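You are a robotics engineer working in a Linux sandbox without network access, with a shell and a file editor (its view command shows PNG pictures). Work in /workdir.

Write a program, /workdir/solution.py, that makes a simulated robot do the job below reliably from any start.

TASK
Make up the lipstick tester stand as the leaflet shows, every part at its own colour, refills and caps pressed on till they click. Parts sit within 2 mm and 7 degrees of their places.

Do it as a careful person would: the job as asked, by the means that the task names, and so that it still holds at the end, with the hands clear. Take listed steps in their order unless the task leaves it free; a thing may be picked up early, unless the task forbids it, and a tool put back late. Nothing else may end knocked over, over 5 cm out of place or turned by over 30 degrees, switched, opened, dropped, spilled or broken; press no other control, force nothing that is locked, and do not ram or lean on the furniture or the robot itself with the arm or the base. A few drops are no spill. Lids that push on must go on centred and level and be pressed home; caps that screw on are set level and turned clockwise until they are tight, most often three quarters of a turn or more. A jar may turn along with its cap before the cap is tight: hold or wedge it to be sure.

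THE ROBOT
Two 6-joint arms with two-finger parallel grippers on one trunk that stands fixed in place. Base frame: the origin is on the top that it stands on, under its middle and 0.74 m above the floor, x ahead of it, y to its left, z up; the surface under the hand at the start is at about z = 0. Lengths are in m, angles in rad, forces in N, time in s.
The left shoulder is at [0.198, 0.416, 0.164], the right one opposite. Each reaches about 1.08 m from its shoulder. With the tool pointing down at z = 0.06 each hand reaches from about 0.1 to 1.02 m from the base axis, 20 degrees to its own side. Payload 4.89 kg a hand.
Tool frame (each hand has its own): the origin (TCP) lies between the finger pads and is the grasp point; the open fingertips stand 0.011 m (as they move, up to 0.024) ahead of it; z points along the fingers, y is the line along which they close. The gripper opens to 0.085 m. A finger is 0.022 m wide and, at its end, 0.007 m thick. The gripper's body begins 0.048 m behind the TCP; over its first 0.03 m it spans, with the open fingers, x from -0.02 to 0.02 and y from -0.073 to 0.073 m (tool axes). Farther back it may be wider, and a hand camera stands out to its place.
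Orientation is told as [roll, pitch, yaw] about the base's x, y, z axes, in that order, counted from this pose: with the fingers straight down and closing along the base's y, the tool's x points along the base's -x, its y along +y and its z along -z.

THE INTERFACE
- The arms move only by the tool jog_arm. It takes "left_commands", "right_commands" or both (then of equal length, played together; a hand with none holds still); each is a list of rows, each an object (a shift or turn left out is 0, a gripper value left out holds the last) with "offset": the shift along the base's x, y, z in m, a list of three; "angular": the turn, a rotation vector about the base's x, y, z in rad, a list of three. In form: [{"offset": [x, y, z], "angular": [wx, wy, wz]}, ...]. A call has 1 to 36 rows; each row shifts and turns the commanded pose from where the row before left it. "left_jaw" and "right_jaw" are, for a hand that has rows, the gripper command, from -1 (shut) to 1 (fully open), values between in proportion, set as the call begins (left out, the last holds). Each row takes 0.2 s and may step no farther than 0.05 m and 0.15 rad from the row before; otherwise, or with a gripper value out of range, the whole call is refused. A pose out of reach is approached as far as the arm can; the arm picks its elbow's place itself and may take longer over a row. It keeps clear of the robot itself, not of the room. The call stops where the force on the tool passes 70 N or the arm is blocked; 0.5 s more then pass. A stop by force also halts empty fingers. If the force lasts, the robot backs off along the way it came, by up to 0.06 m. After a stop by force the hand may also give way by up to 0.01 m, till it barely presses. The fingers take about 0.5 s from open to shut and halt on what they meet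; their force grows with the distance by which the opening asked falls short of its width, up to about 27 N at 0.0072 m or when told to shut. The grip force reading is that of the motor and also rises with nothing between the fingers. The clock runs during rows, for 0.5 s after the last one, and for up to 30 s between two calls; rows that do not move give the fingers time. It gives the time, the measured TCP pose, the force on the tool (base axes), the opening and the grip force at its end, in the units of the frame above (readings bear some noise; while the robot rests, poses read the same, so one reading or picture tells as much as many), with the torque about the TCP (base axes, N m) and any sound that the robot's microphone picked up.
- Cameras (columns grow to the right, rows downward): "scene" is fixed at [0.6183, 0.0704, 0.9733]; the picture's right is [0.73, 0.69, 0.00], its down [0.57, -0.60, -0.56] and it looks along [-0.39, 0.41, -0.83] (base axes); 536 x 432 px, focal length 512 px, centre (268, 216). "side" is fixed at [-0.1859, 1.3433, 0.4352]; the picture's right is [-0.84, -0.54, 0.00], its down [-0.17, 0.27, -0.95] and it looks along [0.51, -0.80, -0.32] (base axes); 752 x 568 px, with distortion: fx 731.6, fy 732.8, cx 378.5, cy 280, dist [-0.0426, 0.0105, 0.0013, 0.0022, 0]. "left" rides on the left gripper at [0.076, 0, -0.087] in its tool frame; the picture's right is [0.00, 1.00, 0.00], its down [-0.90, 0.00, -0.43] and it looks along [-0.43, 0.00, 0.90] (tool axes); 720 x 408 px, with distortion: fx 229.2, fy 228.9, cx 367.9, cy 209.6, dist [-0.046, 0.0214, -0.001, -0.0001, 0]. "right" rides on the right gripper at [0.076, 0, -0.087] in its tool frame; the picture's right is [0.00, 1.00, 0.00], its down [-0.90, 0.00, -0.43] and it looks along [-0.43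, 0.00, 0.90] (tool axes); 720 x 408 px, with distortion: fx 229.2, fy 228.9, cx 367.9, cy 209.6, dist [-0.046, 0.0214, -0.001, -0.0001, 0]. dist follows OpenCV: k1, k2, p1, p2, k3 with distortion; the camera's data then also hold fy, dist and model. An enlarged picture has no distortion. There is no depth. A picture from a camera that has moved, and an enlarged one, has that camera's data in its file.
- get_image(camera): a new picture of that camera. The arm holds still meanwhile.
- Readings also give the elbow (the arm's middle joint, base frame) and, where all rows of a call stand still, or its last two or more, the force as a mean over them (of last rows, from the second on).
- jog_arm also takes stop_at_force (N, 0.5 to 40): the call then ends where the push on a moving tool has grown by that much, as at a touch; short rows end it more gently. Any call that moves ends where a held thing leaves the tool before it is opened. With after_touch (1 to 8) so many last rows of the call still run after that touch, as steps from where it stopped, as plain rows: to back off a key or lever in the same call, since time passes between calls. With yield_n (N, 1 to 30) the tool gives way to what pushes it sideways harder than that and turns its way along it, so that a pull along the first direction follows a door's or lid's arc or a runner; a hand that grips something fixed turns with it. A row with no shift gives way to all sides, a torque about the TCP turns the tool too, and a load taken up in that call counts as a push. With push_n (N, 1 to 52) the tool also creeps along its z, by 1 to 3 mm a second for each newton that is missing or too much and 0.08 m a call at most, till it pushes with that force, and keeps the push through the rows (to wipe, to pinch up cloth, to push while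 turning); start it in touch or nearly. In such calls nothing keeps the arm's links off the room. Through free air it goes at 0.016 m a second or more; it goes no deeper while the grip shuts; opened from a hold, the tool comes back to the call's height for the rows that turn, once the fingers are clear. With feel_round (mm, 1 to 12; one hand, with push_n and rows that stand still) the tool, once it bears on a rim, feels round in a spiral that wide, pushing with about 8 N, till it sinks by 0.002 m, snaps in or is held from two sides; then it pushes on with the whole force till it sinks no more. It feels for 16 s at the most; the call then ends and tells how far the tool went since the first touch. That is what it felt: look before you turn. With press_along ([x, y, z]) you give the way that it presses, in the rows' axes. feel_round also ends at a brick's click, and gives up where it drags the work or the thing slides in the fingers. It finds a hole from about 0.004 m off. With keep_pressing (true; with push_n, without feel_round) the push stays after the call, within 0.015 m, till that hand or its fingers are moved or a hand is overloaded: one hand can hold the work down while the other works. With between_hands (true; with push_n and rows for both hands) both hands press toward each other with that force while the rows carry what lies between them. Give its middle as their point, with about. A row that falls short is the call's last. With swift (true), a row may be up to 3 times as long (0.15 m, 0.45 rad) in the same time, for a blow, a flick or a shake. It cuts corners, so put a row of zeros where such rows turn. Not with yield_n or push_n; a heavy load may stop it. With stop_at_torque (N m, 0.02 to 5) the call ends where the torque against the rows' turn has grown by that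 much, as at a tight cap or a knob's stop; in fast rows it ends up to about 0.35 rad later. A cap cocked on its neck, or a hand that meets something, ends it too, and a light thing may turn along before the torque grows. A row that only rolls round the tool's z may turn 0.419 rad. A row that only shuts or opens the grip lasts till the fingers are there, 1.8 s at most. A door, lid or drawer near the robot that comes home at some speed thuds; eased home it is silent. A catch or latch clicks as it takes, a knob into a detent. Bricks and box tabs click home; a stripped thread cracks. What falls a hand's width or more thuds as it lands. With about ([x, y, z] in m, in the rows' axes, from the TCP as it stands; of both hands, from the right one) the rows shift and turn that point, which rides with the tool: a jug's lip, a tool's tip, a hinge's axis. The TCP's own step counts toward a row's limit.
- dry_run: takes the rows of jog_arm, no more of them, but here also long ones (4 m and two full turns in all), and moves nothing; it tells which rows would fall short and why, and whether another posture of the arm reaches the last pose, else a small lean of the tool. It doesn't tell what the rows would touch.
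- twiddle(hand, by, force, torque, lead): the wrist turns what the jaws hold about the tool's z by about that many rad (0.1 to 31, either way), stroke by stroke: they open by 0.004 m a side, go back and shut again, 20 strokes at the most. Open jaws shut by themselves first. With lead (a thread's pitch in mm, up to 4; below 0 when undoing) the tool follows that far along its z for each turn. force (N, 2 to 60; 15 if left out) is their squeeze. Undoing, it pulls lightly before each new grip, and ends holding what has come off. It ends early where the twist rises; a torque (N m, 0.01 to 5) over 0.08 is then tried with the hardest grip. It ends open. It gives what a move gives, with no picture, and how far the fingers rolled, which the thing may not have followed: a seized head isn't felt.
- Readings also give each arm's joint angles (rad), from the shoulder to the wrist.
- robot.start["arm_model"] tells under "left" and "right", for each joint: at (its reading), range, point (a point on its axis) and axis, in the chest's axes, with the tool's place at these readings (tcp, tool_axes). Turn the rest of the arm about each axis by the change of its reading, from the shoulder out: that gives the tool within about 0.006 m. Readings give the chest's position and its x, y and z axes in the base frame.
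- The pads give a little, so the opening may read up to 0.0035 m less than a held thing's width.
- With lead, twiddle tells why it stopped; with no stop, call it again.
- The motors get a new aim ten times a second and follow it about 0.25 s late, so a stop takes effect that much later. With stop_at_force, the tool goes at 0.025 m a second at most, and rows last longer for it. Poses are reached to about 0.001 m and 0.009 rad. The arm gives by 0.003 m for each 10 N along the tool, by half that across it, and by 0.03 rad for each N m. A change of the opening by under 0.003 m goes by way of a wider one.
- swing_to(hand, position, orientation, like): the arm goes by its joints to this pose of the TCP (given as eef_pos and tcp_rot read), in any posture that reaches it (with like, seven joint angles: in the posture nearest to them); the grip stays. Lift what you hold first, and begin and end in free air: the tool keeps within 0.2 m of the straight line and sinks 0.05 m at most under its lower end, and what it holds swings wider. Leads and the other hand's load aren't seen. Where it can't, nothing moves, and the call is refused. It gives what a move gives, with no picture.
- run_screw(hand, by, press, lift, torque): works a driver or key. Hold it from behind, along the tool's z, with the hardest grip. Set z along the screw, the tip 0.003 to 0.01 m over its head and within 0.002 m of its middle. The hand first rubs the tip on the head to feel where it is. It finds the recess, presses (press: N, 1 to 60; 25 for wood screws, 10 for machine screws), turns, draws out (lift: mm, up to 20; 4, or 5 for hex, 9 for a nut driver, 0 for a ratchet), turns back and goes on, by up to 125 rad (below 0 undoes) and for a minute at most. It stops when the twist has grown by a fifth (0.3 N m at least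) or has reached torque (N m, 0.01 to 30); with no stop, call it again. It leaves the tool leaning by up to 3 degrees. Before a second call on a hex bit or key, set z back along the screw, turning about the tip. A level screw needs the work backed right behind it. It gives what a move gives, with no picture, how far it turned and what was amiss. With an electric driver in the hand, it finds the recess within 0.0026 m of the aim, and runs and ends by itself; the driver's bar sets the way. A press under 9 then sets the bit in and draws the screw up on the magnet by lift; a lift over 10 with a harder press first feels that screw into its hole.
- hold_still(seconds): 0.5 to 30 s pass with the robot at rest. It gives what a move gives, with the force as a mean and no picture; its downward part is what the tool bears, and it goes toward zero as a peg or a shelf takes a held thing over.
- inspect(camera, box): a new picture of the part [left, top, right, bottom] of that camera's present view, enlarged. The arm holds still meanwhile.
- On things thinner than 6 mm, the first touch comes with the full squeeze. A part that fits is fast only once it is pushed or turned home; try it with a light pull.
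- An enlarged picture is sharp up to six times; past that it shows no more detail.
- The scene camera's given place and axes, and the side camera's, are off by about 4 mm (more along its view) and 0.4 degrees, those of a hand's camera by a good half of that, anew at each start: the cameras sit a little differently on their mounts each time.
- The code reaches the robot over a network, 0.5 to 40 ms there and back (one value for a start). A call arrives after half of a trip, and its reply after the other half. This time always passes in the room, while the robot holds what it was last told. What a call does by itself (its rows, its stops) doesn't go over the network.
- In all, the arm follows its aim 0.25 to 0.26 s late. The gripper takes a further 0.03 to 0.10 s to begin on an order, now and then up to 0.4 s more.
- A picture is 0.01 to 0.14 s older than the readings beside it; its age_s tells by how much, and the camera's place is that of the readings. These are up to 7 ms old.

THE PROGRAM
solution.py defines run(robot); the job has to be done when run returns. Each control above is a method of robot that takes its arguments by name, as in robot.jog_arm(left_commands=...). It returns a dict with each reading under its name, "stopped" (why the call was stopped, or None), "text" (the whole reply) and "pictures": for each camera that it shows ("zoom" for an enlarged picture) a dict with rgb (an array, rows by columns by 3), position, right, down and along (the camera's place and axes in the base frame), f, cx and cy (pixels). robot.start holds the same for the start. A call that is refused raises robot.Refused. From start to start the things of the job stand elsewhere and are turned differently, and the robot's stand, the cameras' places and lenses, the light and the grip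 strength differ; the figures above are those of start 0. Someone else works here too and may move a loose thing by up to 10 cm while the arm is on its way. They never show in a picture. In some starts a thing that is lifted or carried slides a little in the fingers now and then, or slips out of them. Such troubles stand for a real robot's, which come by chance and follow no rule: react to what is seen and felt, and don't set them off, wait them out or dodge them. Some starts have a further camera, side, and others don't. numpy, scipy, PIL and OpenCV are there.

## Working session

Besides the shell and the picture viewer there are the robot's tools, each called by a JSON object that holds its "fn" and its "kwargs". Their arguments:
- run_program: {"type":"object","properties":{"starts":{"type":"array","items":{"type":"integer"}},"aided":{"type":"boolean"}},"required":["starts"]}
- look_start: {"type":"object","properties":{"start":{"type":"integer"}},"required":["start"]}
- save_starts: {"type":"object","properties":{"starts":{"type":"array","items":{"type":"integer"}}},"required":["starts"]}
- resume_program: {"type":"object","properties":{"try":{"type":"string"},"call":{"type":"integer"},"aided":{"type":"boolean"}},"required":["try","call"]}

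Start 0 reads:
time: 0.0
left_eef_pos: [0.2078, 0.9195, 0.2967]
left_tcp_rot: [0.0, 0.0, 0.0]
left_force: [-0.2, 0.4, -1.1]
left_torque: [-0.01, 0.01, 0.02]
left_gripper_width: 0.0851
left_gripper_force: 0.1
left_joint angles: [-1.545, 0.035, 0.0, 1.665, 1.7, 1.571, -1.545]
left_elbow: [0.0707, 0.4337, 0.5904]
right_eef_pos: [0.4741, 0.0255, 0.254]
right_tcp_rot: [0.0, -0.002, 0.0]
right_force: [0.5, 0.7, 0.4]
right_torque: [0.02, 0.01, 0.01]
right_gripper_width: 0.0855
right_gripper_force: 0.0
right_joint angles: [0.6, 0.26, 0.0, 1.513, 1.775, 1.571, 0.6]
right_elbow: [0.145, -0.355, 0.574]
chest position: [-0.0001, -0.0, 0.164]
chest axes: [[1.0, -0.0004, 0.0], [0.0004, 1.0, 0.0], [0.0, 0.0, 1.0]]
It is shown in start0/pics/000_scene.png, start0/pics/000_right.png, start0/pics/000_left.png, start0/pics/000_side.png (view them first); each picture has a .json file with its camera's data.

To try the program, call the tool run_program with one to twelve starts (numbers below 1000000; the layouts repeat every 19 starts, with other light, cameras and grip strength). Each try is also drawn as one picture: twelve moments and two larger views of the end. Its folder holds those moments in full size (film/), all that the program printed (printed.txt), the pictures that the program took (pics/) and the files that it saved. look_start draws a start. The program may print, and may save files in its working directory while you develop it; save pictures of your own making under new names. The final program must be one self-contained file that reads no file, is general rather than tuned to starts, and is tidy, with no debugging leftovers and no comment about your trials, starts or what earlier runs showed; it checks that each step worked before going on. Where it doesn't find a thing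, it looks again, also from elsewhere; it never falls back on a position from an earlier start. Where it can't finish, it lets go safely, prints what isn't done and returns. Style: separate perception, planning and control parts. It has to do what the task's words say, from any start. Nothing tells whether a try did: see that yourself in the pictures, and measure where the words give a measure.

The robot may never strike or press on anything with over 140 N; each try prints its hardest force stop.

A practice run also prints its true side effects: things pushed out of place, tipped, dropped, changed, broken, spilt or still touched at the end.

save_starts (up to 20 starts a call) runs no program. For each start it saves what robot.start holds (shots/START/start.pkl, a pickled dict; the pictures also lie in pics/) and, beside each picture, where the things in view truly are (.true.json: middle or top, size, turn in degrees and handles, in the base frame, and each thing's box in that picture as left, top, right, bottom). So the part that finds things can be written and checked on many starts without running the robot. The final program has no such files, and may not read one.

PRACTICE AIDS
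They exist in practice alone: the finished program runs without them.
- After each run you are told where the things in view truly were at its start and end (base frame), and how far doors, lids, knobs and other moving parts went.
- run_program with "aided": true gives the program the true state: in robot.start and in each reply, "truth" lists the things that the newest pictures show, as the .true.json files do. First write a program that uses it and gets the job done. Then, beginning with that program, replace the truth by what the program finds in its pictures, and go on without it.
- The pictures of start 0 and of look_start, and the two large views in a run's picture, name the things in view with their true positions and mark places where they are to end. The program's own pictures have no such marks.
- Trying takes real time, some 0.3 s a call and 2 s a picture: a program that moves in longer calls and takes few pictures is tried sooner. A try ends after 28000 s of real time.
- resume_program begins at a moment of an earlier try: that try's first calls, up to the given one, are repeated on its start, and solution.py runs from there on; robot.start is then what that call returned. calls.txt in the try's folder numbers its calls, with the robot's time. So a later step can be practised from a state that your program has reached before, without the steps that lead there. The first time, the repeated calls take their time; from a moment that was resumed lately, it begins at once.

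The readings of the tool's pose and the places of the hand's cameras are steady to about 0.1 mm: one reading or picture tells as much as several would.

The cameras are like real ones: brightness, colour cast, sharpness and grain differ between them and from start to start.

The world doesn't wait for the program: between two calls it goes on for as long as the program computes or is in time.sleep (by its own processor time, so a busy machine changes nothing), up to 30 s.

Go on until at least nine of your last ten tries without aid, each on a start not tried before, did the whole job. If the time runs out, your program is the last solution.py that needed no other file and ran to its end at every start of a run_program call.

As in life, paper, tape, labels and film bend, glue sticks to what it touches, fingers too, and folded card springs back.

```bash
cd /workdir; ls -laR . | head -60; nproc; free -g; python3 -c "import cv2, numpy, scipy; print(cv2.__version__, numpy.__version__, scipy.__version__)"; python3 --version
```

```text
.:
total 16
drwxr-xr-x  4 agent agent 4096 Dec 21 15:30 .
drwxr-xr-x 22 root  root  4096 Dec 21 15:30 ..
drwxr-xr-x  2 agent agent 4096 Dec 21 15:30 pics
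drwxr-xr-x  3 agent agent 4096 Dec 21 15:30 start0

./pics:
total 8
drwxr-xr-x 2 agent agent 4096 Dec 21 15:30 .
drwxr-xr-x 4 agent agent 4096 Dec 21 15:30 ..

./start0:
total 12
drwxr-xr-x 3 agent agent 4096 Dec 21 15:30 .
drwxr-xr-x 4 agent agent 4096 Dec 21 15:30 ..
drwxr-xr-x 2 agent agent 4096 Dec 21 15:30 pics

./start0/pics:
total 1560
drwxr-xr-x 2 agent agent   4096 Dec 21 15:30 .
drwxr-xr-x 3 agent agent   4096 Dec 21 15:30 ..
-rw-r--r-- 1 agent agent    272 Jan  1  1970 000_left.json
-rw-r--r-- 1 agent agent 350627 Jan  1  1970 000_left.png
-rw-r--r-- 1 agent agent    270 Jan  1  1970 000_right.json
-rw-r--r-- 1 agent agent 356231 Jan  1  1970 000_right.png
-rw-r--r-- 1 agent agent    197 Jan  1  1970 000_scene.json
-rw-r--r-- 1 agent agent 346038 Jan  1  1970 000_scene.png
-rw-r--r-- 1 agent agent    278 Jan  1  1970 000_side.json
-rw-r--r-- 1 agent agent 512751 Jan  1  1970 000_side.png
2
               total        used        free      shared  buff/cache   available
Mem:               3           0           3           0           0           3
Swap:              0           0           0
4.12.0 2.3.5 1.16.1
Python 3.13.15
```

View /workdir/start0/pics/000_scene.png

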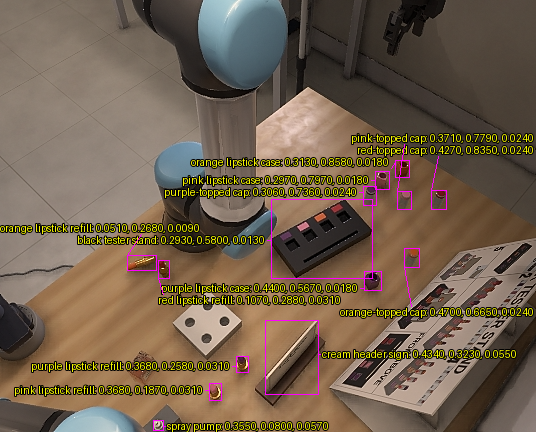

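View /workdir/start0/pics/000_right.png

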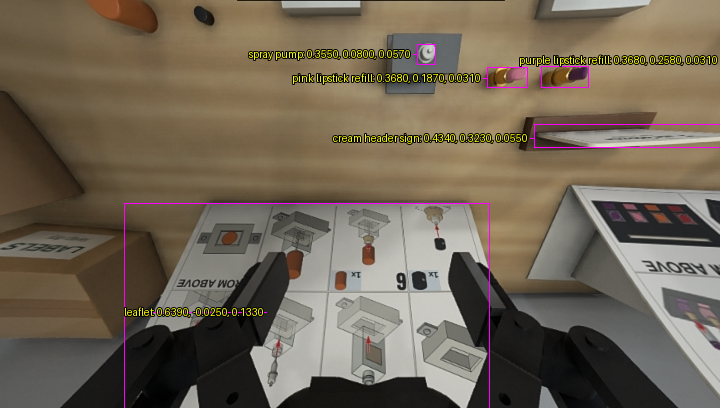

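View /workdir/start0/pics/000_left.png

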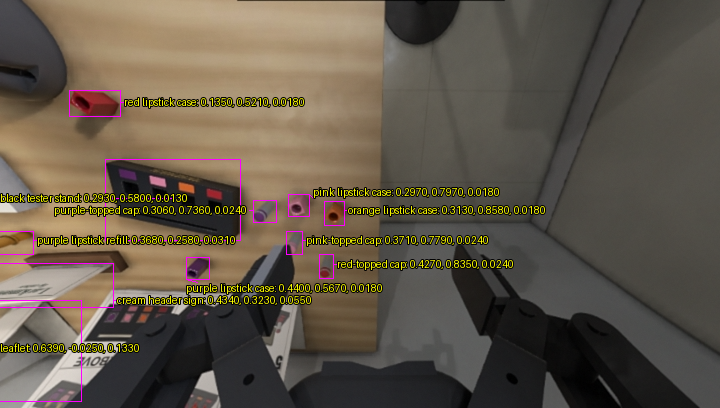

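View /workdir/start0/pics/000_side.png

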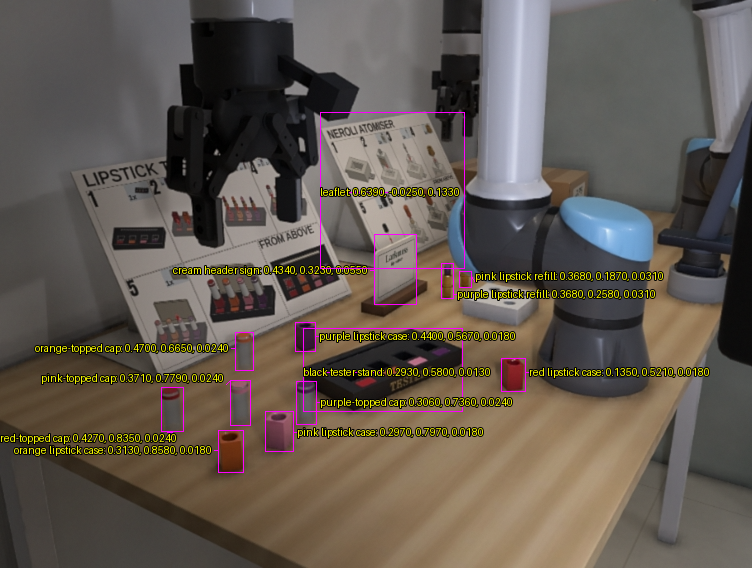

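{"fn": "save_starts", "kwargs": {"starts": [0,1,2,3,4,5,6,7,8,9,10,11,12,13,14,15,16,17,18]}}

```text
shots/0: start.pkl, pics/000_scene.true.json, pics/000_right.true.json, pics/000_left.true.json, pics/000_side.true.json
shots/1: start.pkl, pics/000_scene.true.json, pics/000_right.true.json, pics/000_left.true.json, pics/000_side.true.json
shots/2: start.pkl, pics/000_scene.true.json, pics/000_right.true.json, pics/000_left.true.json, pics/000_side.true.json
shots/3: start.pkl, pics/000_scene.true.json, pics/000_right.true.json, pics/000_left.true.json, pics/000_side.true.json
shots/4: start.pkl, pics/000_scene.true.json, pics/000_right.true.json, pics/000_left.true.json, pics/000_side.true.json
shots/5: start.pkl, pics/000_scene.true.json, pics/000_right.true.json, pics/000_left.true.json, pics/000_side.true.json
shots/6: start.pkl, pics/000_scene.true.json, pics/000_right.true.json, pics/000_left.true.json, pics/000_side.true.json
shots/7: start.pkl, pics/000_scene.true.json, pics/000_right.true.json, pics/000_left.true.json, pics/000_side.true.json
shots/8: start.pkl, pics/000_scene.true.json, pics/000_right.true.json, pics/000_left.true.json, pics/000_side.true.json
shots/9: start.pkl, pics/000_scene.true.json, pics/000_right.true.json, pics/000_left.true.json, pics/000_side.true.json
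shots/10: start.pkl, pics/000_scene.true.json, pics/000_right.true.json, pics/000_left.true.json, pics/000_side.true.json
shots/11: start.pkl, pics/000_scene.true.json, pics/000_right.true.json, pics/000_left.true.json, pics/000_side.true.json
shots/12: start.pkl, pics/000_scene.true.json, pics/000_right.true.json, pics/000_left.true.json, pics/000_side.true.json
shots/13: start.pkl, pics/000_scene.true.json, pics/000_right.true.json, pics/000_left.true.json, pics/000_side.true.json
shots/14: start.pkl, pics/000_scene.true.json, pics/000_right.true.json, pics/000_left.true.json, pics/000_side.true.json
shots/15: start.pkl, pics/000_scene.true.json, pics/000_right.true.json, pics/000_left.true.json, pics/000_side.true.json
shots/16: start.pkl, pics/000_scene.true.json, pics/000_right.true.json, pics/000_left.true.json, pics/000_side.true.json
shots/17: start.pkl, pics/000_scene.true.json, pics/000_right.true.json, pics/000_left.true.json, pics/000_side.true.json
shots/18: start.pkl, pics/000_scene.true.json, pics/000_right.true.json, pics/000_left.true.json, pics/000_side.true.json
```

```bash
cd /workdir; cat start0/pics/*.json
```

```text
{"position": [0.132, 0.9209, 0.3839], "right": [-0.0004, 1.0, 0.0003], "down": [0.9034, 0.0002, 0.4288], "along": [0.4288, 0.0004, -0.9034], "f": 229.2, "cx": 367.9, "cy": 209.6, "fy": 228.9, "dist": [-0.046, 0.0214, -0.001, -0.0001, 0], "model": "radial", "age_s": 0.113}{"position": [0.3983, 0.0248, 0.3422], "right": [-0.0005, 1.0, 0.0011], "down": [0.9028, 0.0, 0.4302], "along": [0.4302, 0.0012, -0.9028], "f": 229.2, "cx": 367.9, "cy": 209.6, "fy": 228.9, "dist": [-0.046, 0.0214, -0.001, -0.0001, 0], "model": "radial", "age_s": 0.117}{"position": [0.6183, 0.0704, 0.9733], "right": [0.7258, 0.6879, 0.0], "down": [0.5679, -0.5992, -0.5643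], "along": [-0.3882, 0.4096, -0.8256], "f": 512.2, "cx": 268.0, "cy": 216.0, "age_s": 0.113}{"position": [-0.1859, 1.3433, 0.4352], "right": [-0.8425, -0.5387, 0.0], "down": [-0.1698, 0.2655, -0.9491], "along": [0.5113, -0.7996, -0.3151], "f": 731.6, "cx": 378.5, "cy": 280.0, "fy": 732.8, "dist": [-0.0426, 0.0105, 0.0013, 0.0022, 0], "model": "radial", "age_s": 0.128}
```

```bash
cd /workdir; ls shots/0 shots/0/pics; cat shots/0/pics/000_scene.true.json; echo; cat shots/0/pics/000_left.true.json; python3 -c "
import pickle
s=pickle.load(open('shots/0/start.pkl','rb'))
for k,v in s.items():
    if k=='pictures':
        for c,p in v.items(): print(c,{a:(b if a!='rgb' else b.shape) for a,b in p.items()})
    else: print(k,repr(v))
"
```

```text
shots/0:
pics
start.pkl

shots/0/pics:
000_left.json
000_left.png
000_left.true.json
000_right.json
000_right.png
000_right.true.json
000_scene.json
000_scene.png
000_scene.true.json
000_side.json
000_side.png
000_side.true.json
{"time_s": 0.0, "things": [{"name": "black tester stand", "centre": [0.293, 0.58, 0.013], "size": [0.2, 0.1, 0.026], "yaw": -105.0, "tilt": 0, "foot_top_z": [0.0, 0.026], "box": [271, 199, 372, 278]}, {"name": "red lipstick case", "centre": [0.135, 0.521, 0.018], "size": [0.022, 0.022, 0.036], "yaw": 45.0, "tilt": 0, "foot_top_z": [0.0, 0.036]}, {"name": "orange lipstick case", "centre": [0.313, 0.858, 0.018], "size": [0.022, 0.022, 0.036], "yaw": 140.0, "tilt": 0, "foot_top_z": [0.0, 0.036], "box": [395, 160, 409, 177]}, {"name": "pink lipstick case", "centre": [0.297, 0.797, 0.018], "size": [0.022, 0.022, 0.036], "yaw": -73.0, "tilt": 0, "foot_top_z": [0.0, 0.036], "box": [375, 171, 389, 189]}, {"name": "purple lipstick case", "centre": [0.44, 0.567, 0.018], "size": [0.022, 0.022, 0.036], "yaw": -23.0,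 "tilt": 0, "foot_top_z": [0.0, 0.036], "box": [364, 271, 381, 290]}, {"name": "cream header sign", "centre": [0.434, 0.323, 0.055], "size": [0.14, 0.004, 0.1], "yaw": -88.0, "tilt": 0, "foot_top_z": [0.005, 0.105], "box": [265, 320, 318, 394]}, {"name": "red lipstick refill", "centre": [0.107, 0.288, 0.031], "size": [0.021, 0.021, 0.063], "yaw": -58.0, "tilt": 0, "foot_top_z": [0.0, 0.063], "box": [158, 260, 169, 278]}, {"name": "red-topped cap", "centre": [0.427, 0.835, 0.024], "size": [0.021, 0.021, 0.048], "yaw": 105.0, "tilt": 0, "foot_top_z": [0.0, 0.048], "box": [431, 190, 446, 209]}, {"name": "orange lipstick refill", "centre": [0.051, 0.268, 0.009], "size": [0.021, 0.021, 0.063], "yaw": -17.0, "tilt": 98, "foot_top_z": [-0.01, 0.028], "box": [127, 255, 156, 270]}, {"name": "orange-topped cap", "centre": [0.47, 0.665, 0.024], "size": [0.021, 0.021, 0.048], "yaw": 40.0, "tilt": 0, "foot_top_z": [0.0, 0.048], "box": [404, 248, 419, 267]}, {"name": "pink lipstick refill", "centre": [0.368, 0.187, 0.031], "size": [0.021, 0.021, 0.063], "yaw": 2.0, "tilt": 0, "foot_top_z": [0.0, 0.063], "box": [209, 383, 221, 400]}, {"name": "pink-topped cap", "centre": [0.371, 0.779, 0.024], "size": [0.021, 0.021, 0.048], "yaw": 117.0, "tilt": 0, "foot_top_z": [0.0, 0.048], "box": [397, 191, 411, 209]}, {"name": "purple lipstick refill", "centre": [0.368, 0.258, 0.031], "size": [0.021, 0.021, 0.063], "yaw": -164.0, "tilt": 0, "foot_top_z": [0.0, 0.063], "box": [236, 356, 248, 372]}, {"name": "purple-topped cap", "centre": [0.306, 0.736, 0.024], "size": [0.021, 0.021, 0.048], "yaw": 80.0, "tilt": 0, "foot_top_z": [0.0, 0.048], "box": [363, 186, 376, 205]}, {"name": "spray pump", "centre": [0.355, 0.08, 0.057], "size": [0.016, 0.016, 0.088], "yaw": -90.0, "tilt": 0, "foot_top_z": [0.013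, 0.101], "box": [153, 420, 163, 430]}, {"name": "leaflet", "centre": [0.639, -0.025, 0.133], "size": [0.42, 0.193, 0.265], "yaw": -90.0, "tilt": 0, "foot_top_z": [0.0, 0.265]}]}
{"time_s": 0.0, "things": [{"name": "black tester stand", "centre": [0.293, 0.58, 0.013], "size": [0.2, 0.1, 0.026], "yaw": -105.0, "tilt": 0, "foot_top_z": [0.0, 0.026], "box": [105, 159, 240, 240]}, {"name": "red lipstick case", "centre": [0.135, 0.521, 0.018], "size": [0.022, 0.022, 0.036], "yaw": 45.0, "tilt": 0, "foot_top_z": [0.0, 0.036], "box": [69, 90, 120, 116]}, {"name": "orange lipstick case", "centre": [0.313, 0.858, 0.018], "size": [0.022, 0.022, 0.036], "yaw": 140.0, "tilt": 0, "foot_top_z": [0.0, 0.036], "box": [324, 201, 344, 225]}, {"name": "pink lipstick case", "centre": [0.297, 0.797, 0.018], "size": [0.022, 0.022, 0.036], "yaw": -73.0, "tilt": 0, "foot_top_z": [0.0, 0.036], "box": [288, 194, 309, 216]}, {"name": "purple lipstick case", "centre": [0.44, 0.567, 0.018], "size": [0.022, 0.022, 0.036], "yaw": -23.0, "tilt": 0, "foot_top_z": [0.0, 0.036], "box": [186, 257, 209, 279]}, {"name": "cream header sign", "centre": [0.434, 0.323, 0.055], "size": [0.14, 0.004, 0.1], "yaw": -88.0, "tilt": 0, "foot_top_z": [0.005, 0.105], "box": [-23, 263, 113, 307]}, {"name": "red lipstick refill", "centre": [0.107, 0.288, 0.031], "size": [0.021, 0.021, 0.063], "yaw": -58.0, "tilt": 0, "foot_top_z": [0.0, 0.063]}, {"name": "red-topped cap", "centre": [0.427, 0.835, 0.024], "size": [0.021, 0.021, 0.048], "yaw": 105.0, "tilt": 0, "foot_top_z": [0.0, 0.048], "box": [319, 254, 333, 278]}, {"name": "orange lipstick refill", "centre": [0.051, 0.268, 0.009], "size": [0.021, 0.021, 0.063], "yaw": -17.0, "tilt": 98, "foot_top_z": [-0.01, 0.028]}, {"name": "orange-topped cap", "centre": [0.47, 0.665,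 0.024], "size": [0.021, 0.021, 0.048], "yaw": 40.0, "tilt": 0, "foot_top_z": [0.0, 0.048]}, {"name": "pink lipstick refill", "centre": [0.368, 0.187, 0.031], "size": [0.021, 0.021, 0.063], "yaw": 2.0, "tilt": 0, "foot_top_z": [0.0, 0.063]}, {"name": "pink-topped cap", "centre": [0.371, 0.779, 0.024], "size": [0.021, 0.021, 0.048], "yaw": 117.0, "tilt": 0, "foot_top_z": [0.0, 0.048], "box": [286, 231, 302, 254]}, {"name": "purple lipstick refill", "centre": [0.368, 0.258, 0.031], "size": [0.021, 0.021, 0.063], "yaw": -164.0, "tilt": 0, "foot_top_z": [0.0, 0.063], "box": [-20, 231, 33, 254]}, {"name": "purple-topped cap", "centre": [0.306, 0.736, 0.024], "size": [0.021, 0.021, 0.048], "yaw": 80.0, "tilt": 0, "foot_top_z": [0.0, 0.048], "box": [253, 200, 276, 222]}, {"name": "spray pump", "centre": [0.355, 0.08, 0.057], "size": [0.016, 0.016, 0.088], "yaw": -90.0, "tilt": 0, "foot_top_z": [0.013, 0.101]}, {"name": "leaflet", "centre": [0.639, -0.025, 0.133], "size": [0.42, 0.193, 0.265], "yaw": -90.0, "tilt": 0, "foot_top_z": [0.0, 0.265], "box": [-37, 300, 81, 401]}]}stopped None
text 'time: 0.0\nleft_eef_pos: [0.2078, 0.9195, 0.2967]\nleft_tcp_rot: [0.0, 0.0, 0.0]\nleft_force: [-0.2, 0.4, -1.1]\nleft_torque: [-0.01, 0.01, 0.02]\nleft_gripper_width: 0.0851\nleft_gripper_force: 0.1\nleft_joint angles: [-1.545, 0.035, 0.0, 1.665, 1.7, 1.571, -1.545]\nleft_elbow: [0.0707, 0.4337, 0.5904]\nright_eef_pos: [0.4741, 0.0255, 0.254]\nright_tcp_rot: [0.0, -0.002, 0.0]\nright_force: [0.5, 0.7, 0.4]\nright_torque: [0.02, 0.01, 0.01]\nright_gripper_width: 0.0855\nright_gripper_force: 0.0\nright_joint angles: [0.6, 0.26, 0.0, 1.513, 1.775, 1.571, 0.6]\nright_elbow: [0.145, -0.355, 0.574]\nchest position: [-0.0001, -0.0, 0.164]\nchest axes: [[1.0, -0.0004, 0.0], [0.0004, 1.0, 0.0], [0.0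, 0.0, 1.0]]'
time 0.0
left_eef_pos [0.2078, 0.9195, 0.2967]
left_tcp_rot [0.0, 0.0, 0.0]
left_force [-0.2, 0.4, -1.1]
left_torque [-0.01, 0.01, 0.02]
left_gripper_width 0.0851
left_gripper_force 0.1
left_joint angles [-1.545, 0.035, 0.0, 1.665, 1.7, 1.571, -1.545]
left_elbow [0.0707, 0.4337, 0.5904]
right_eef_pos [0.4741, 0.0255, 0.254]
right_tcp_rot [0.0, -0.002, 0.0]
right_force [0.5, 0.7, 0.4]
right_torque [0.02, 0.01, 0.01]
right_gripper_width 0.0855
right_gripper_force 0.0
right_joint angles [0.6, 0.26, 0.0, 1.513, 1.775, 1.571, 0.6]
right_elbow [0.145, -0.355, 0.574]
chest position [-0.0001, -0.0, 0.164]
chest axes [[1.0, -0.0004, 0.0], [0.0004, 1.0, 0.0], [0.0, 0.0, 1.0]]
scene {'position': array([0.6183, 0.0704, 0.9733]), 'right': array([0.7258, 0.6879, 0.    ]), 'down': array([ 0.5679, -0.5992, -0.5643]), 'along': array([-0.3882,  0.4096, -0.8256]), 'f': 512.2, 'cx': 268.0, 'cy': 216.0, 'age_s': 0.113, 'rgb': (432, 536, 3)}
right {'position': array([0.3983, 0.0248, 0.3422]), 'right': array([-5.0e-04,  1.0e+00,  1.1e-03]), 'down': array([0.9028, 0.    , 0.4302]), 'along': array([ 0.4302,  0.0012, -0.9028]), 'f': 229.2, 'cx': 367.9, 'cy': 209.6, 'fy': 228.9, 'dist': array([-0.046 ,  0.0214, -0.001 , -0.0001,  0.    ]), 'model': 'radial', 'age_s': 0.117, 'rgb': (408, 720, 3)}
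left {'position': array([0.132 , 0.9209, 0.3839]), 'right': array([-4.e-04,  1.e+00,  3.e-04]), 'down': array([9.034e-01, 2.000e-04, 4.288e-01]), 'along': array([ 4.288e-01,  4.000e-04, -9.034e-01]), 'f': 229.2, 'cx': 367.9, 'cy': 209.6, 'fy': 228.9, 'dist': array([-0.046 ,  0.0214, -0.001 , -0.0001,  0.    ]), 'model': 'radial', 'age_s': 0.113, 'rgb': (408, 720, 3)}
side {'position': array([-0.1859,  1.3433,  0.4352]), 'right': array([-0.8425, -0.5387,  0.    ]), 'down': array([-0.1698,  0.2655, -0.9491]), 'along': array([ 0.5113, -0.7996, -0.3151]), 'f': 731.6, 'cx': 378.5, 'cy': 280.0, 'fy': 732.8, 'dist': array([-0.0426,  0.0105,  0.0013,  0.0022,  0.    ]), 'model': 'radial', 'age_s': 0.128, 'rgb': (568, 752, 3)}
arm_model {'left': {'at': [-1.54392, 0.03421, 0.0, 1.66504, 1.69925, 1.5708, -1.54409], 'range': [[-2.96706, 2.96706], [-1.65806, 1.95477], [0.0, 0.0], [0.03491, 2.86234], [-1.15192, 4.76475], [-2.96706, 2.96706], [-3.05433, 3.05433]], 'point': [[0.06, 0.42, 0.0], [0.1979, 0.4163, 0.0], [0.1979, 0.4163, 0.0], [0.0674, 0.4344, 0.4248], [0.0778, 0.823, 0.3746], [0.2048, 0.8196, 0.3746], [0.2074, 0.9195, 0.2746]], 'axis': [[0.0, 0.0, -1.0], [-0.9996, 0.0268, 0.0], [0.0, 0.0, 0.0], [-0.9996, 0.0268, 0.0], [0.9996, -0.0268, 0.0], [0.0268, 0.9996, 0.0], [0.0, 0.0, 1.0]], 'slides': [False, False, False, False, False, False, False], 'tcp': [0.2074, 0.9195, 0.1325], 'tool_axes': [[-1.0, 0.0001, 0.0], [0.0001, 1.0, 0.0], [0.0, 0.0, -1.0]]}, 'right': {'at': [0.60039, 0.2597, 0.0, 1.51337, 1.77483, 1.57097, 0.60039], 'range': [[-2.96706, 2.96706], [-1.65806, 1.95477], [0.0, 0.0], [0.03491, 2.86234], [-1.15192, 4.76475], [-2.96706, 2.96706], [-3.05433, 3.05433]], 'point': [[0.06, -0.42, 0.0], [-0.018, -0.3061, 0.0], [-0.018, -0.3061, 0.0], [0.1461, -0.3526, 0.4108], [0.463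, -0.1356, 0.332], [0.3912, -0.0308, 0.332], [0.4739, 0.0257, 0.2322]], 'axis': [[0.0, 0.0, 1.0], [-0.5649, 0.8251, 0.0], [0.0, 0.0, 0.0], [-0.5649, 0.8251, 0.0], [0.5649, -0.8251, 0.0], [-0.8251, -0.5649, -0.0016], [0.0014, 0.0008, -1.0]], 'slides': [False, False, False, False, False, False, False], 'tcp': [0.4741, 0.0258, 0.0901], 'tool_axes': [[-1.0, 0.0001, -0.0014], [0.0001, 1.0, 0.0008], [0.0014, 0.0008, -1.0]]}}
```

```bash
cd /workdir; mkdir -p v; cat > t1.py <<'E'
import json,glob,pickle,numpy as np,cv2
for s in range(19):
    th={}
    for f in sorted(glob.glob(f'shots/{s}/pics/*.true.json')):
        for t in json.load(open(f))['things']: th[t['name']]=t
    st=pickle.load(open(f'shots/{s}/start.pkl','rb'))
    print('==',s,st['left_eef_pos'],st['right_eef_pos'],list(st['pictures']), st['pictures']['scene']['position'], st['pictures']['scene']['rgb'].shape, st['pictures']['left']['f'])
    print('; '.join(f"{n.replace(' lipstick','').replace('-topped','')} {t['centre'][0]:.2f},{t['centre'][1]:.2f},{t['centre'][2]:.3f} y{t['yaw']:.0f}"+(f" T{t['tilt']}" if t['tilt'] else '') for n,t in th.items()))
E
python3 t1.py
```

```text
== 0 [0.2078, 0.9195, 0.2967] [0.4741, 0.0255, 0.254] ['scene', 'right', 'left', 'side'] [0.6183 0.0704 0.9733] (432, 536, 3) 229.2
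black tester stand 0.29,0.58,0.013 y-105; red case 0.14,0.52,0.018 y45; orange case 0.31,0.86,0.018 y140; pink case 0.30,0.80,0.018 y-73; purple case 0.44,0.57,0.018 y-23; cream header sign 0.43,0.32,0.055 y-88; red refill 0.11,0.29,0.031 y-58; red cap 0.43,0.83,0.024 y105; orange refill 0.05,0.27,0.009 y-17 T98; orange cap 0.47,0.67,0.024 y40; pink refill 0.37,0.19,0.031 y2; pink cap 0.37,0.78,0.024 y117; purple refill 0.37,0.26,0.031 y-164; purple cap 0.31,0.74,0.024 y80; spray pump 0.35,0.08,0.057 y-90; leaflet 0.64,-0.03,0.133 y-90
== 1 [0.4919, 0.4869, 0.3054] [0.6536, -0.2819, 0.272] ['scene', 'right', 'left', 'side'] [ 0.4266 -0.5417  0.9608] (432, 536, 3) 229.2
black tester stand 0.17,0.21,0.013 y155; red case 0.33,0.30,0.018 y3; orange case 0.16,0.39,0.018 y45; pink case 0.45,0.15,0.018 y-40; purple case 0.23,0.01,0.018 y1; cream header sign 0.45,-0.24,0.055 y-100; red refill 0.06,-0.12,0.031 y87; red cap 0.33,0.44,0.024 y120; orange refill 0.28,0.00,0.031 y100; orange cap 0.32,0.20,0.024 y169; pink refill 0.25,-0.25,0.039 y-86; pink cap 0.47,0.27,0.024 y12; purple refill 0.14,-0.01,0.031 y-162; purple cap 0.37,0.19,0.024 y-29; leaflet 0.64,-0.47,0.133 y-90; slotted sign holder 0.45,-0.24,0.009 y-100
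== 2 [0.2068, 0.9245, 0.3235] [0.3832, 0.0644, 0.3364] ['scene', 'right', 'left', 'side'] [0.5856 1.1099 0.7851] (432, 536, 3) 229.2
black tester stand 0.20,0.66,0.013 y49; red case 0.34,0.79,0.018 y-35; orange case 0.34,0.61,0.018 y-157; pink case 0.34,0.90,0.018 y80; purple case 0.25,0.80,0.018 y-28; cream header sign 0.41,0.32,0.055 y-88; red cap 0.40,0.76,0.024 y116; orange refill 0.26,0.35,0.031 y114; orange cap 0.37,0.72,0.024 y100; pink refill 0.26,0.19,0.031 y94; pink cap 0.47,0.64,0.024 y172; purple refill 0.33,0.38,0.031 y151; purple cap 0.42,0.69,0.024 y170; spray pump 0.35,0.08,0.057 y-90; pump holder 0.35,0.08,0.041 y-90; neroli flask 0.24,0.12,0.041 y-76
== 3 [0.2074, 0.9215, 0.2601] [0.4676, 0.0802, 0.2513] ['scene', 'right', 'left', 'side'] [0.446  1.2775 0.6658] (432, 536, 3) 229.2
black tester stand 0.20,0.69,0.013 y-77; red case 0.40,0.53,0.018 y-145; orange case 0.47,0.73,0.018 y-101; pink case 0.32,0.54,0.018 y-146; purple case 0.38,0.64,0.018 y-70; cream header sign 0.42,0.25,0.055 y-53; red refill 0.18,0.26,0.031 y-63; red cap 0.31,0.87,0.024 y-73; orange refill 0.17,0.47,0.031 y-73; orange cap 0.45,0.79,0.024 y106; pink refill 0.28,0.24,0.031 y-112; pink cap 0.36,0.76,0.024 y-82; purple refill 0.21,0.41,0.031 y152; purple cap 0.38,0.80,0.024 y-70; spray pump 0.35,0.13,0.057 y-90; leaflet 0.64,0.03,0.133 y-90
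== 4 [0.2073, 0.9215, 0.311] [0.4691, 0.0718, 0.2673] ['scene', 'right', 'left', 'side'] [0.545  1.2936 1.1694] (432, 536, 3) 229.2
black tester stand 0.27,0.58,0.013 y-153; red case 0.31,0.74,0.018 y140; orange case 0.23,0.81,0.018 y153; pink case 0.46,0.72,0.018 y-179; purple case 0.29,0.80,0.018 y20; cream header sign 0.43,0.29,0.055 y-95; red refill 0.26,0.25,0.031 y-122; red cap 0.32,0.93,0.024 y-122; orange refill 0.20,0.43,0.038 y-132 T6; orange cap 0.27,0.88,0.024 y-68; pink refill 0.33,0.28,0.031 y-78; pink cap 0.44,0.85,0.024 y-69; purple refill 0.37,0.40,0.031 y-11; purple cap 0.38,0.72,0.024 y-124; spray pump 0.35,0.13,0.057 y-90; leaflet 0.64,0.03,0.133 y-90
== 5 [0.4788, 0.4506, 0.2672] [0.4711, 0.0585, 0.2631] ['scene', 'right', 'left', 'side'] [ 0.2169 -0.7027  0.6701] (432, 536, 3) 229.2
black tester stand 0.23,0.12,0.013 y-97; red case 0.36,0.25,0.018 y-84; orange case 0.37,0.17,0.018 y-39; pink case 0.31,0.32,0.018 y-92; purple case 0.23,0.34,0.018 y-47; cream header sign 0.38,-0.23,0.055 y-80; red refill 0.14,-0.12,0.031 y-93; red cap 0.30,0.41,0.024 y-36; orange refill 0.11,-0.06,0.031 y-26; orange cap 0.44,0.37,0.024 y64; pink refill 0.29,-0.25,0.039 y-98; pink cap 0.39,0.33,0.024 y15; purple refill 0.20,-0.08,0.031 y-14; purple cap 0.47,0.19,0.024 y28; leaflet 0.61,0.13,0.133 y-85; slotted sign holder 0.38,-0.23,0.009 y-80
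== 6 [0.2063, 0.9291, 0.2578] [0.4733, 0.0347, 0.2773] ['scene', 'right', 'left', 'side'] [ 0.4082 -0.1664  0.8968] (432, 536, 3) 229.2
black tester stand 0.22,0.59,0.013 y-94; red case 0.39,0.58,0.018 y91; orange case 0.35,0.69,0.018 y-62; pink case 0.23,0.82,0.018 y-70; purple case 0.24,0.93,0.018 y-109; cream header sign 0.38,0.28,0.055 y-85; red refill 0.13,0.21,0.031 y-122; red cap 0.36,0.93,0.024 y88; orange refill 0.19,0.35,0.010 y-163 T97; orange cap 0.40,0.83,0.024 y89; pink refill 0.32,0.26,0.031 y-3; pink cap 0.29,0.75,0.024 y88; purple refill 0.29,0.38,0.039 y-87; purple cap 0.44,0.67,0.024 y49; spray pump 0.35,0.13,0.057 y-90; leaflet 0.64,0.03,0.133 y-90
== 7 [0.2074, 0.9221, 0.2999] [0.3854, 0.0487, 0.3183] ['scene', 'right', 'left', 'side'] [0.5644 1.2922 1.2042] (432, 536, 3) 229.2
black tester stand 0.29,0.63,0.013 y1; red case 0.35,0.89,0.018 y-10; orange case 0.48,0.56,0.018 y-136; pink case 0.29,0.81,0.018 y34; purple case 0.23,0.77,0.018 y-51; cream header sign 0.41,0.37,0.055 y-111; red refill 0.14,0.30,0.031 y-109; red cap 0.48,0.92,0.024 y40; orange refill 0.19,0.45,0.031 y-76; orange cap 0.46,0.76,0.024 y-98; pink refill 0.34,0.39,0.031 y76; pink cap 0.34,0.79,0.024 y-12; purple refill 0.29,0.40,0.031 y-150; purple cap 0.41,0.82,0.024 y13; spray pump 0.35,0.13,0.057 y-90; pump holder 0.35,0.13,0.041 y-90
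== 8 [0.4142, 0.4621, 0.3123] [0.4673, 0.0821, 0.3338] ['scene', 'right', 'left', 'side'] [ 0.0573 -0.1937  0.8347] (432, 536, 3) 229.2
black tester stand 0.29,0.57,0.013 y-27; red case 0.16,0.84,0.018 y76; orange case 0.28,0.74,0.018 y42; pink case 0.23,0.78,0.018 y81; purple case 0.27,0.69,0.018 y46; cream header sign 0.36,0.33,0.055 y-93; red refill 0.17,0.17,0.031 y55; red cap 0.30,0.82,0.024 y-102; orange refill 0.16,0.27,0.009 y-134 T96; orange cap 0.30,0.86,0.024 y-57; pink refill 0.28,0.31,0.039 y-75; pink cap 0.36,0.77,0.024 y161; purple refill 0.27,0.35,0.039 y-75; purple cap 0.38,0.71,0.024 y-104; spray pump 0.35,0.08,0.057 y-90; leaflet 0.58,0.43,0.133 y-88
== 9 [0.2081, 0.9135, 0.3286] [0.4741, 0.0292, 0.2945] ['scene', 'right', 'left', 'side'] [-0.1339  1.2616  0.6654] (432, 536, 3) 229.2
black tester stand 0.28,0.52,0.013 y-178; red case 0.11,0.66,0.018 y-138; orange case 0.44,0.67,0.018 y91; pink case 0.23,0.72,0.018 y41; purple case 0.37,0.82,0.018 y-16; cream header sign 0.37,0.32,0.055 y-90; red refill 0.15,0.26,0.031 y-61; red cap 0.29,0.87,0.024 y-108; orange refill 0.24,0.41,0.031 y128; orange cap 0.40,0.87,0.024 y-138; pink refill 0.28,0.25,0.039 y-103; pink cap 0.34,0.63,0.024 y176; purple refill 0.29,0.40,0.031 y-165; purple cap 0.28,0.70,0.024 y-151; leaflet 0.64,0.03,0.133 y-90; spray pump 0.35,0.13,0.057 y-90
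== 10 [0.2081, 0.9174, 0.3437] [0.4747, 0.0066, 0.2619] ['scene', 'right', 'left', 'side'] [0.5549 1.0359 0.9607] (432, 536, 3) 229.2
black tester stand 0.18,0.66,0.013 y-57; red case 0.30,0.82,0.018 y141; orange case 0.48,0.93,0.018 y-123; pink case 0.22,0.85,0.018 y-56; purple case 0.18,0.46,0.018 y85; cream header sign 0.41,0.29,0.055 y-87; red refill 0.26,0.26,0.039 y-90; red cap 0.40,0.88,0.024 y-101; orange refill 0.18,0.32,0.009 y53 T98; orange cap 0.33,0.88,0.024 y56; pink refill 0.30,0.26,0.039 y-90; pink cap 0.36,0.75,0.024 y34; purple refill 0.31,0.51,0.031 y45; purple cap 0.42,0.61,0.024 y9; leaflet 0.64,0.03,0.133 y-90; spray pump 0.35,0.13,0.057 y-90
== 11 [0.2081, 0.9171, 0.3488] [0.4724, 0.0497, 0.2743] ['scene', 'right', 'left', 'side'] [0.5532 0.0244 0.9738] (432, 536, 3) 229.2
black tester stand 0.25,0.66,0.013 y109; red case 0.39,0.68,0.018 y-98; orange case 0.14,0.57,0.018 y-136; pink case 0.45,0.70,0.018 y105; purple case 0.30,0.49,0.018 y-44; cream header sign 0.46,0.31,0.055 y-87; red refill 0.17,0.24,0.031 y-154; red cap 0.50,0.87,0.024 y125; orange refill 0.38,0.52,0.031 y57; orange cap 0.33,0.83,0.024 y-25; pink refill 0.30,0.20,0.031 y38; pink cap 0.26,0.86,0.024 y-74; purple refill 0.28,0.34,0.039 y-90; purple cap 0.37,0.81,0.024 y-162; spray pump 0.35,0.13,0.057 y-90; leaflet 0.64,0.03,0.133 y-90
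== 12 [0.2085, 0.9124, 0.3294] [0.3826, 0.0663, 0.2759] ['scene', 'right', 'left', 'side'] [-0.3265 -0.0905  0.7851] (432, 536, 3) 229.2
black tester stand 0.27,0.55,0.013 y-108; red case 0.17,0.70,0.018 y-12; orange case 0.40,0.80,0.018 y-30; pink case 0.30,0.87,0.018 y-71; purple case 0.11,0.64,0.018 y-9; cream header sign 0.38,0.29,0.055 y-80; red refill 0.09,0.27,0.031 y-101; red cap 0.42,0.92,0.024 y105; orange refill 0.13,0.32,0.031 y-135; orange cap 0.27,0.82,0.024 y-6; pink refill 0.18,0.22,0.031 y-90; pink cap 0.39,0.85,0.024 y-129; purple refill 0.34,0.34,0.018 y-13 T68; purple cap 0.37,0.72,0.024 y-10; spray pump 0.35,0.13,0.057 y-90; pump holder 0.35,0.13,0.041 y-90
== 13 [0.2079, 0.9182, 0.2987] [0.3826, 0.0681, 0.2726] ['scene', 'right', 'left', 'side'] [0.5818 0.0053 0.9481] (432, 536, 3) 229.2
black tester stand 0.24,0.67,0.013 y-90; red case 0.36,0.59,0.018 y31; orange case 0.14,0.75,0.018 y101; pink case 0.53,0.88,0.018 y11; purple case 0.43,0.66,0.018 y-140; cream header sign 0.39,0.30,0.055 y-89; red refill 0.33,0.24,0.031 y151; red cap 0.20,0.89,0.024 y115; orange refill 0.22,0.44,0.031 y69; orange cap 0.40,0.83,0.024 y140; pink refill 0.17,0.26,0.039 y-122; pink cap 0.34,0.74,0.024 y-87; purple refill 0.19,0.30,0.039 y-122; purple cap 0.35,0.86,0.024 y-69; spray pump 0.35,0.13,0.057 y-90; pump holder 0.35,0.13,0.041 y-90
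== 14 [0.2079, 0.9166, 0.3202] [0.3826, 0.0667, 0.301] ['scene', 'right', 'left', 'side'] [0.629  1.1545 0.8071] (432, 536, 3) 229.2
black tester stand 0.29,0.64,0.013 y-100; red case 0.51,0.90,0.018 y122; orange case 0.26,0.49,0.018 y99; pink case 0.18,0.63,0.018 y-75; purple case 0.39,0.57,0.018 y47; cream header sign 0.38,0.39,0.055 y-103; red refill 0.10,0.30,0.031 y-107; red cap 0.36,0.93,0.024 y-132; orange refill 0.18,0.41,0.031 y82; orange cap 0.22,0.81,0.024 y-111; pink refill 0.24,0.23,0.031 y78; pink cap 0.31,0.81,0.024 y-115; purple refill 0.22,0.44,0.031 y-78; purple cap 0.40,0.76,0.024 y-2; spray pump 0.35,0.13,0.057 y-90; pump holder 0.35,0.13,0.041 y-90
== 15 [0.208, 0.9141, 0.3034] [0.6534, -0.2819, 0.272] ['scene', 'right', 'left', 'side'] [0.5691 1.6149 0.9043] (432, 536, 3) 229.2
black tester stand 0.14,0.69,0.013 y124; red case 0.31,0.69,0.018 y147; orange case 0.12,0.88,0.018 y-39; pink case 0.30,0.88,0.018 y23; purple case 0.48,0.83,0.018 y-31; cream header sign 0.41,0.32,0.055 y-91; red refill 0.15,0.27,0.039 y-76; red cap 0.33,0.78,0.024 y177; orange refill 0.26,0.42,0.031 y-104; orange cap 0.22,0.88,0.024 y46; pink refill 0.27,0.33,0.031 y0; pink cap 0.36,0.69,0.024 y-87; purple refill 0.36,0.43,0.031 y-59; purple cap 0.41,0.78,0.024 y11; supply carton 0.47,-0.48,0.045 y-86
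== 16 [0.2078, 0.9195, 0.2772] [0.4654, 0.0934, 0.3178] ['scene', 'right', 'left', 'side'] [-0.2589  0.0122  0.9166] (432, 536, 3) 229.2
black tester stand 0.30,0.65,0.013 y-13; red case 0.14,0.60,0.018 y-92; orange case 0.24,0.81,0.018 y-29; pink case 0.04,0.76,0.018 y-166; purple case 0.14,0.82,0.018 y-148; cream header sign 0.47,0.31,0.055 y-110; red refill 0.12,0.23,0.031 y-16; red cap 0.34,0.84,0.024 y-104; orange refill 0.17,0.32,0.031 y26; orange cap 0.42,0.76,0.024 y-106; pink refill 0.28,0.23,0.031 y109; pink cap 0.34,0.76,0.024 y80; purple refill 0.32,0.36,0.039 y-26 T4; purple cap 0.45,0.61,0.024 y20; spray pump 0.35,0.13,0.057 y-90; leaflet 0.64,0.03,0.133 y-90
== 17 [0.208, 0.9175, 0.2842] [0.4654, 0.0933, 0.3197] ['scene', 'right', 'left', 'side'] [0.2977 1.21   0.8225] (432, 536, 3) 229.2
black tester stand 0.25,0.61,0.013 y-86; red case 0.53,0.85,0.018 y145; orange case 0.44,0.57,0.018 y111; pink case 0.22,0.76,0.018 y-146; purple case 0.41,0.73,0.018 y31; cream header sign 0.43,0.22,0.055 y-97; red refill 0.16,0.31,0.031 y71; red cap 0.41,0.79,0.024 y-157; orange refill 0.19,0.41,0.031 y-148; orange cap 0.32,0.75,0.024 y89; pink refill 0.29,0.20,0.039 y-83; pink cap 0.37,0.68,0.024 y2; purple refill 0.33,0.43,0.031 y-33; purple cap 0.38,0.64,0.024 y159; spray pump 0.35,0.08,0.057 y-90; pump holder 0.35,0.08,0.041 y-90
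== 18 [0.3527, 0.5019, 0.3254] [0.4742, 0.0253, 0.2905] ['scene', 'right', 'left', 'side'] [-0.3563  1.309   1.5088] (432, 536, 3) 229.2
black tester stand 0.26,0.58,0.013 y6; red case 0.16,0.80,0.018 y45; orange case 0.20,0.69,0.018 y-4; pink case 0.33,0.88,0.018 y86; purple case 0.43,0.70,0.018 y178; cream header sign 0.39,0.33,0.055 y-97; red refill 0.29,0.24,0.031 y180; red cap 0.31,0.71,0.024 y-129; orange refill 0.04,0.55,0.009 y-132 T97; orange cap 0.40,0.86,0.024 y-151; pink refill 0.31,0.36,0.039 y-75; pink cap 0.26,0.79,0.024 y4; purple refill 0.29,0.41,0.039 y-75; purple cap 0.36,0.81,0.024 y98; leaflet 0.64,0.03,0.133 y-90; spray pump 0.35,0.13,0.057 y-90
```

```bash
cd /workdir; python3 -c "
import pickle,cv2,numpy as np
ims=[]
for s in range(19):
    st=pickle.load(open(f'shots/{s}/start.pkl','rb'))
    im=st['pictures']['scene']['rgb'][:,:,::-1].copy(); im=cv2.resize(im,(536,432)); cv2.putText(im,str(s),(5,25),0,1,(0,255,255),2); ims.append(im)
ims.append(ims[0]*0)
cv2.imwrite('v/a.png',np.vstack([np.hstack(ims[i*3:i*3+3]) for i in range(3)]))
ims.append(ims[-1]);
cv2.imwrite('v/b.png',np.vstack([np.hstack(ims[9+i*3:9+i*3+3]) for i in range(4)]))
"
```

```text
(no output)
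```

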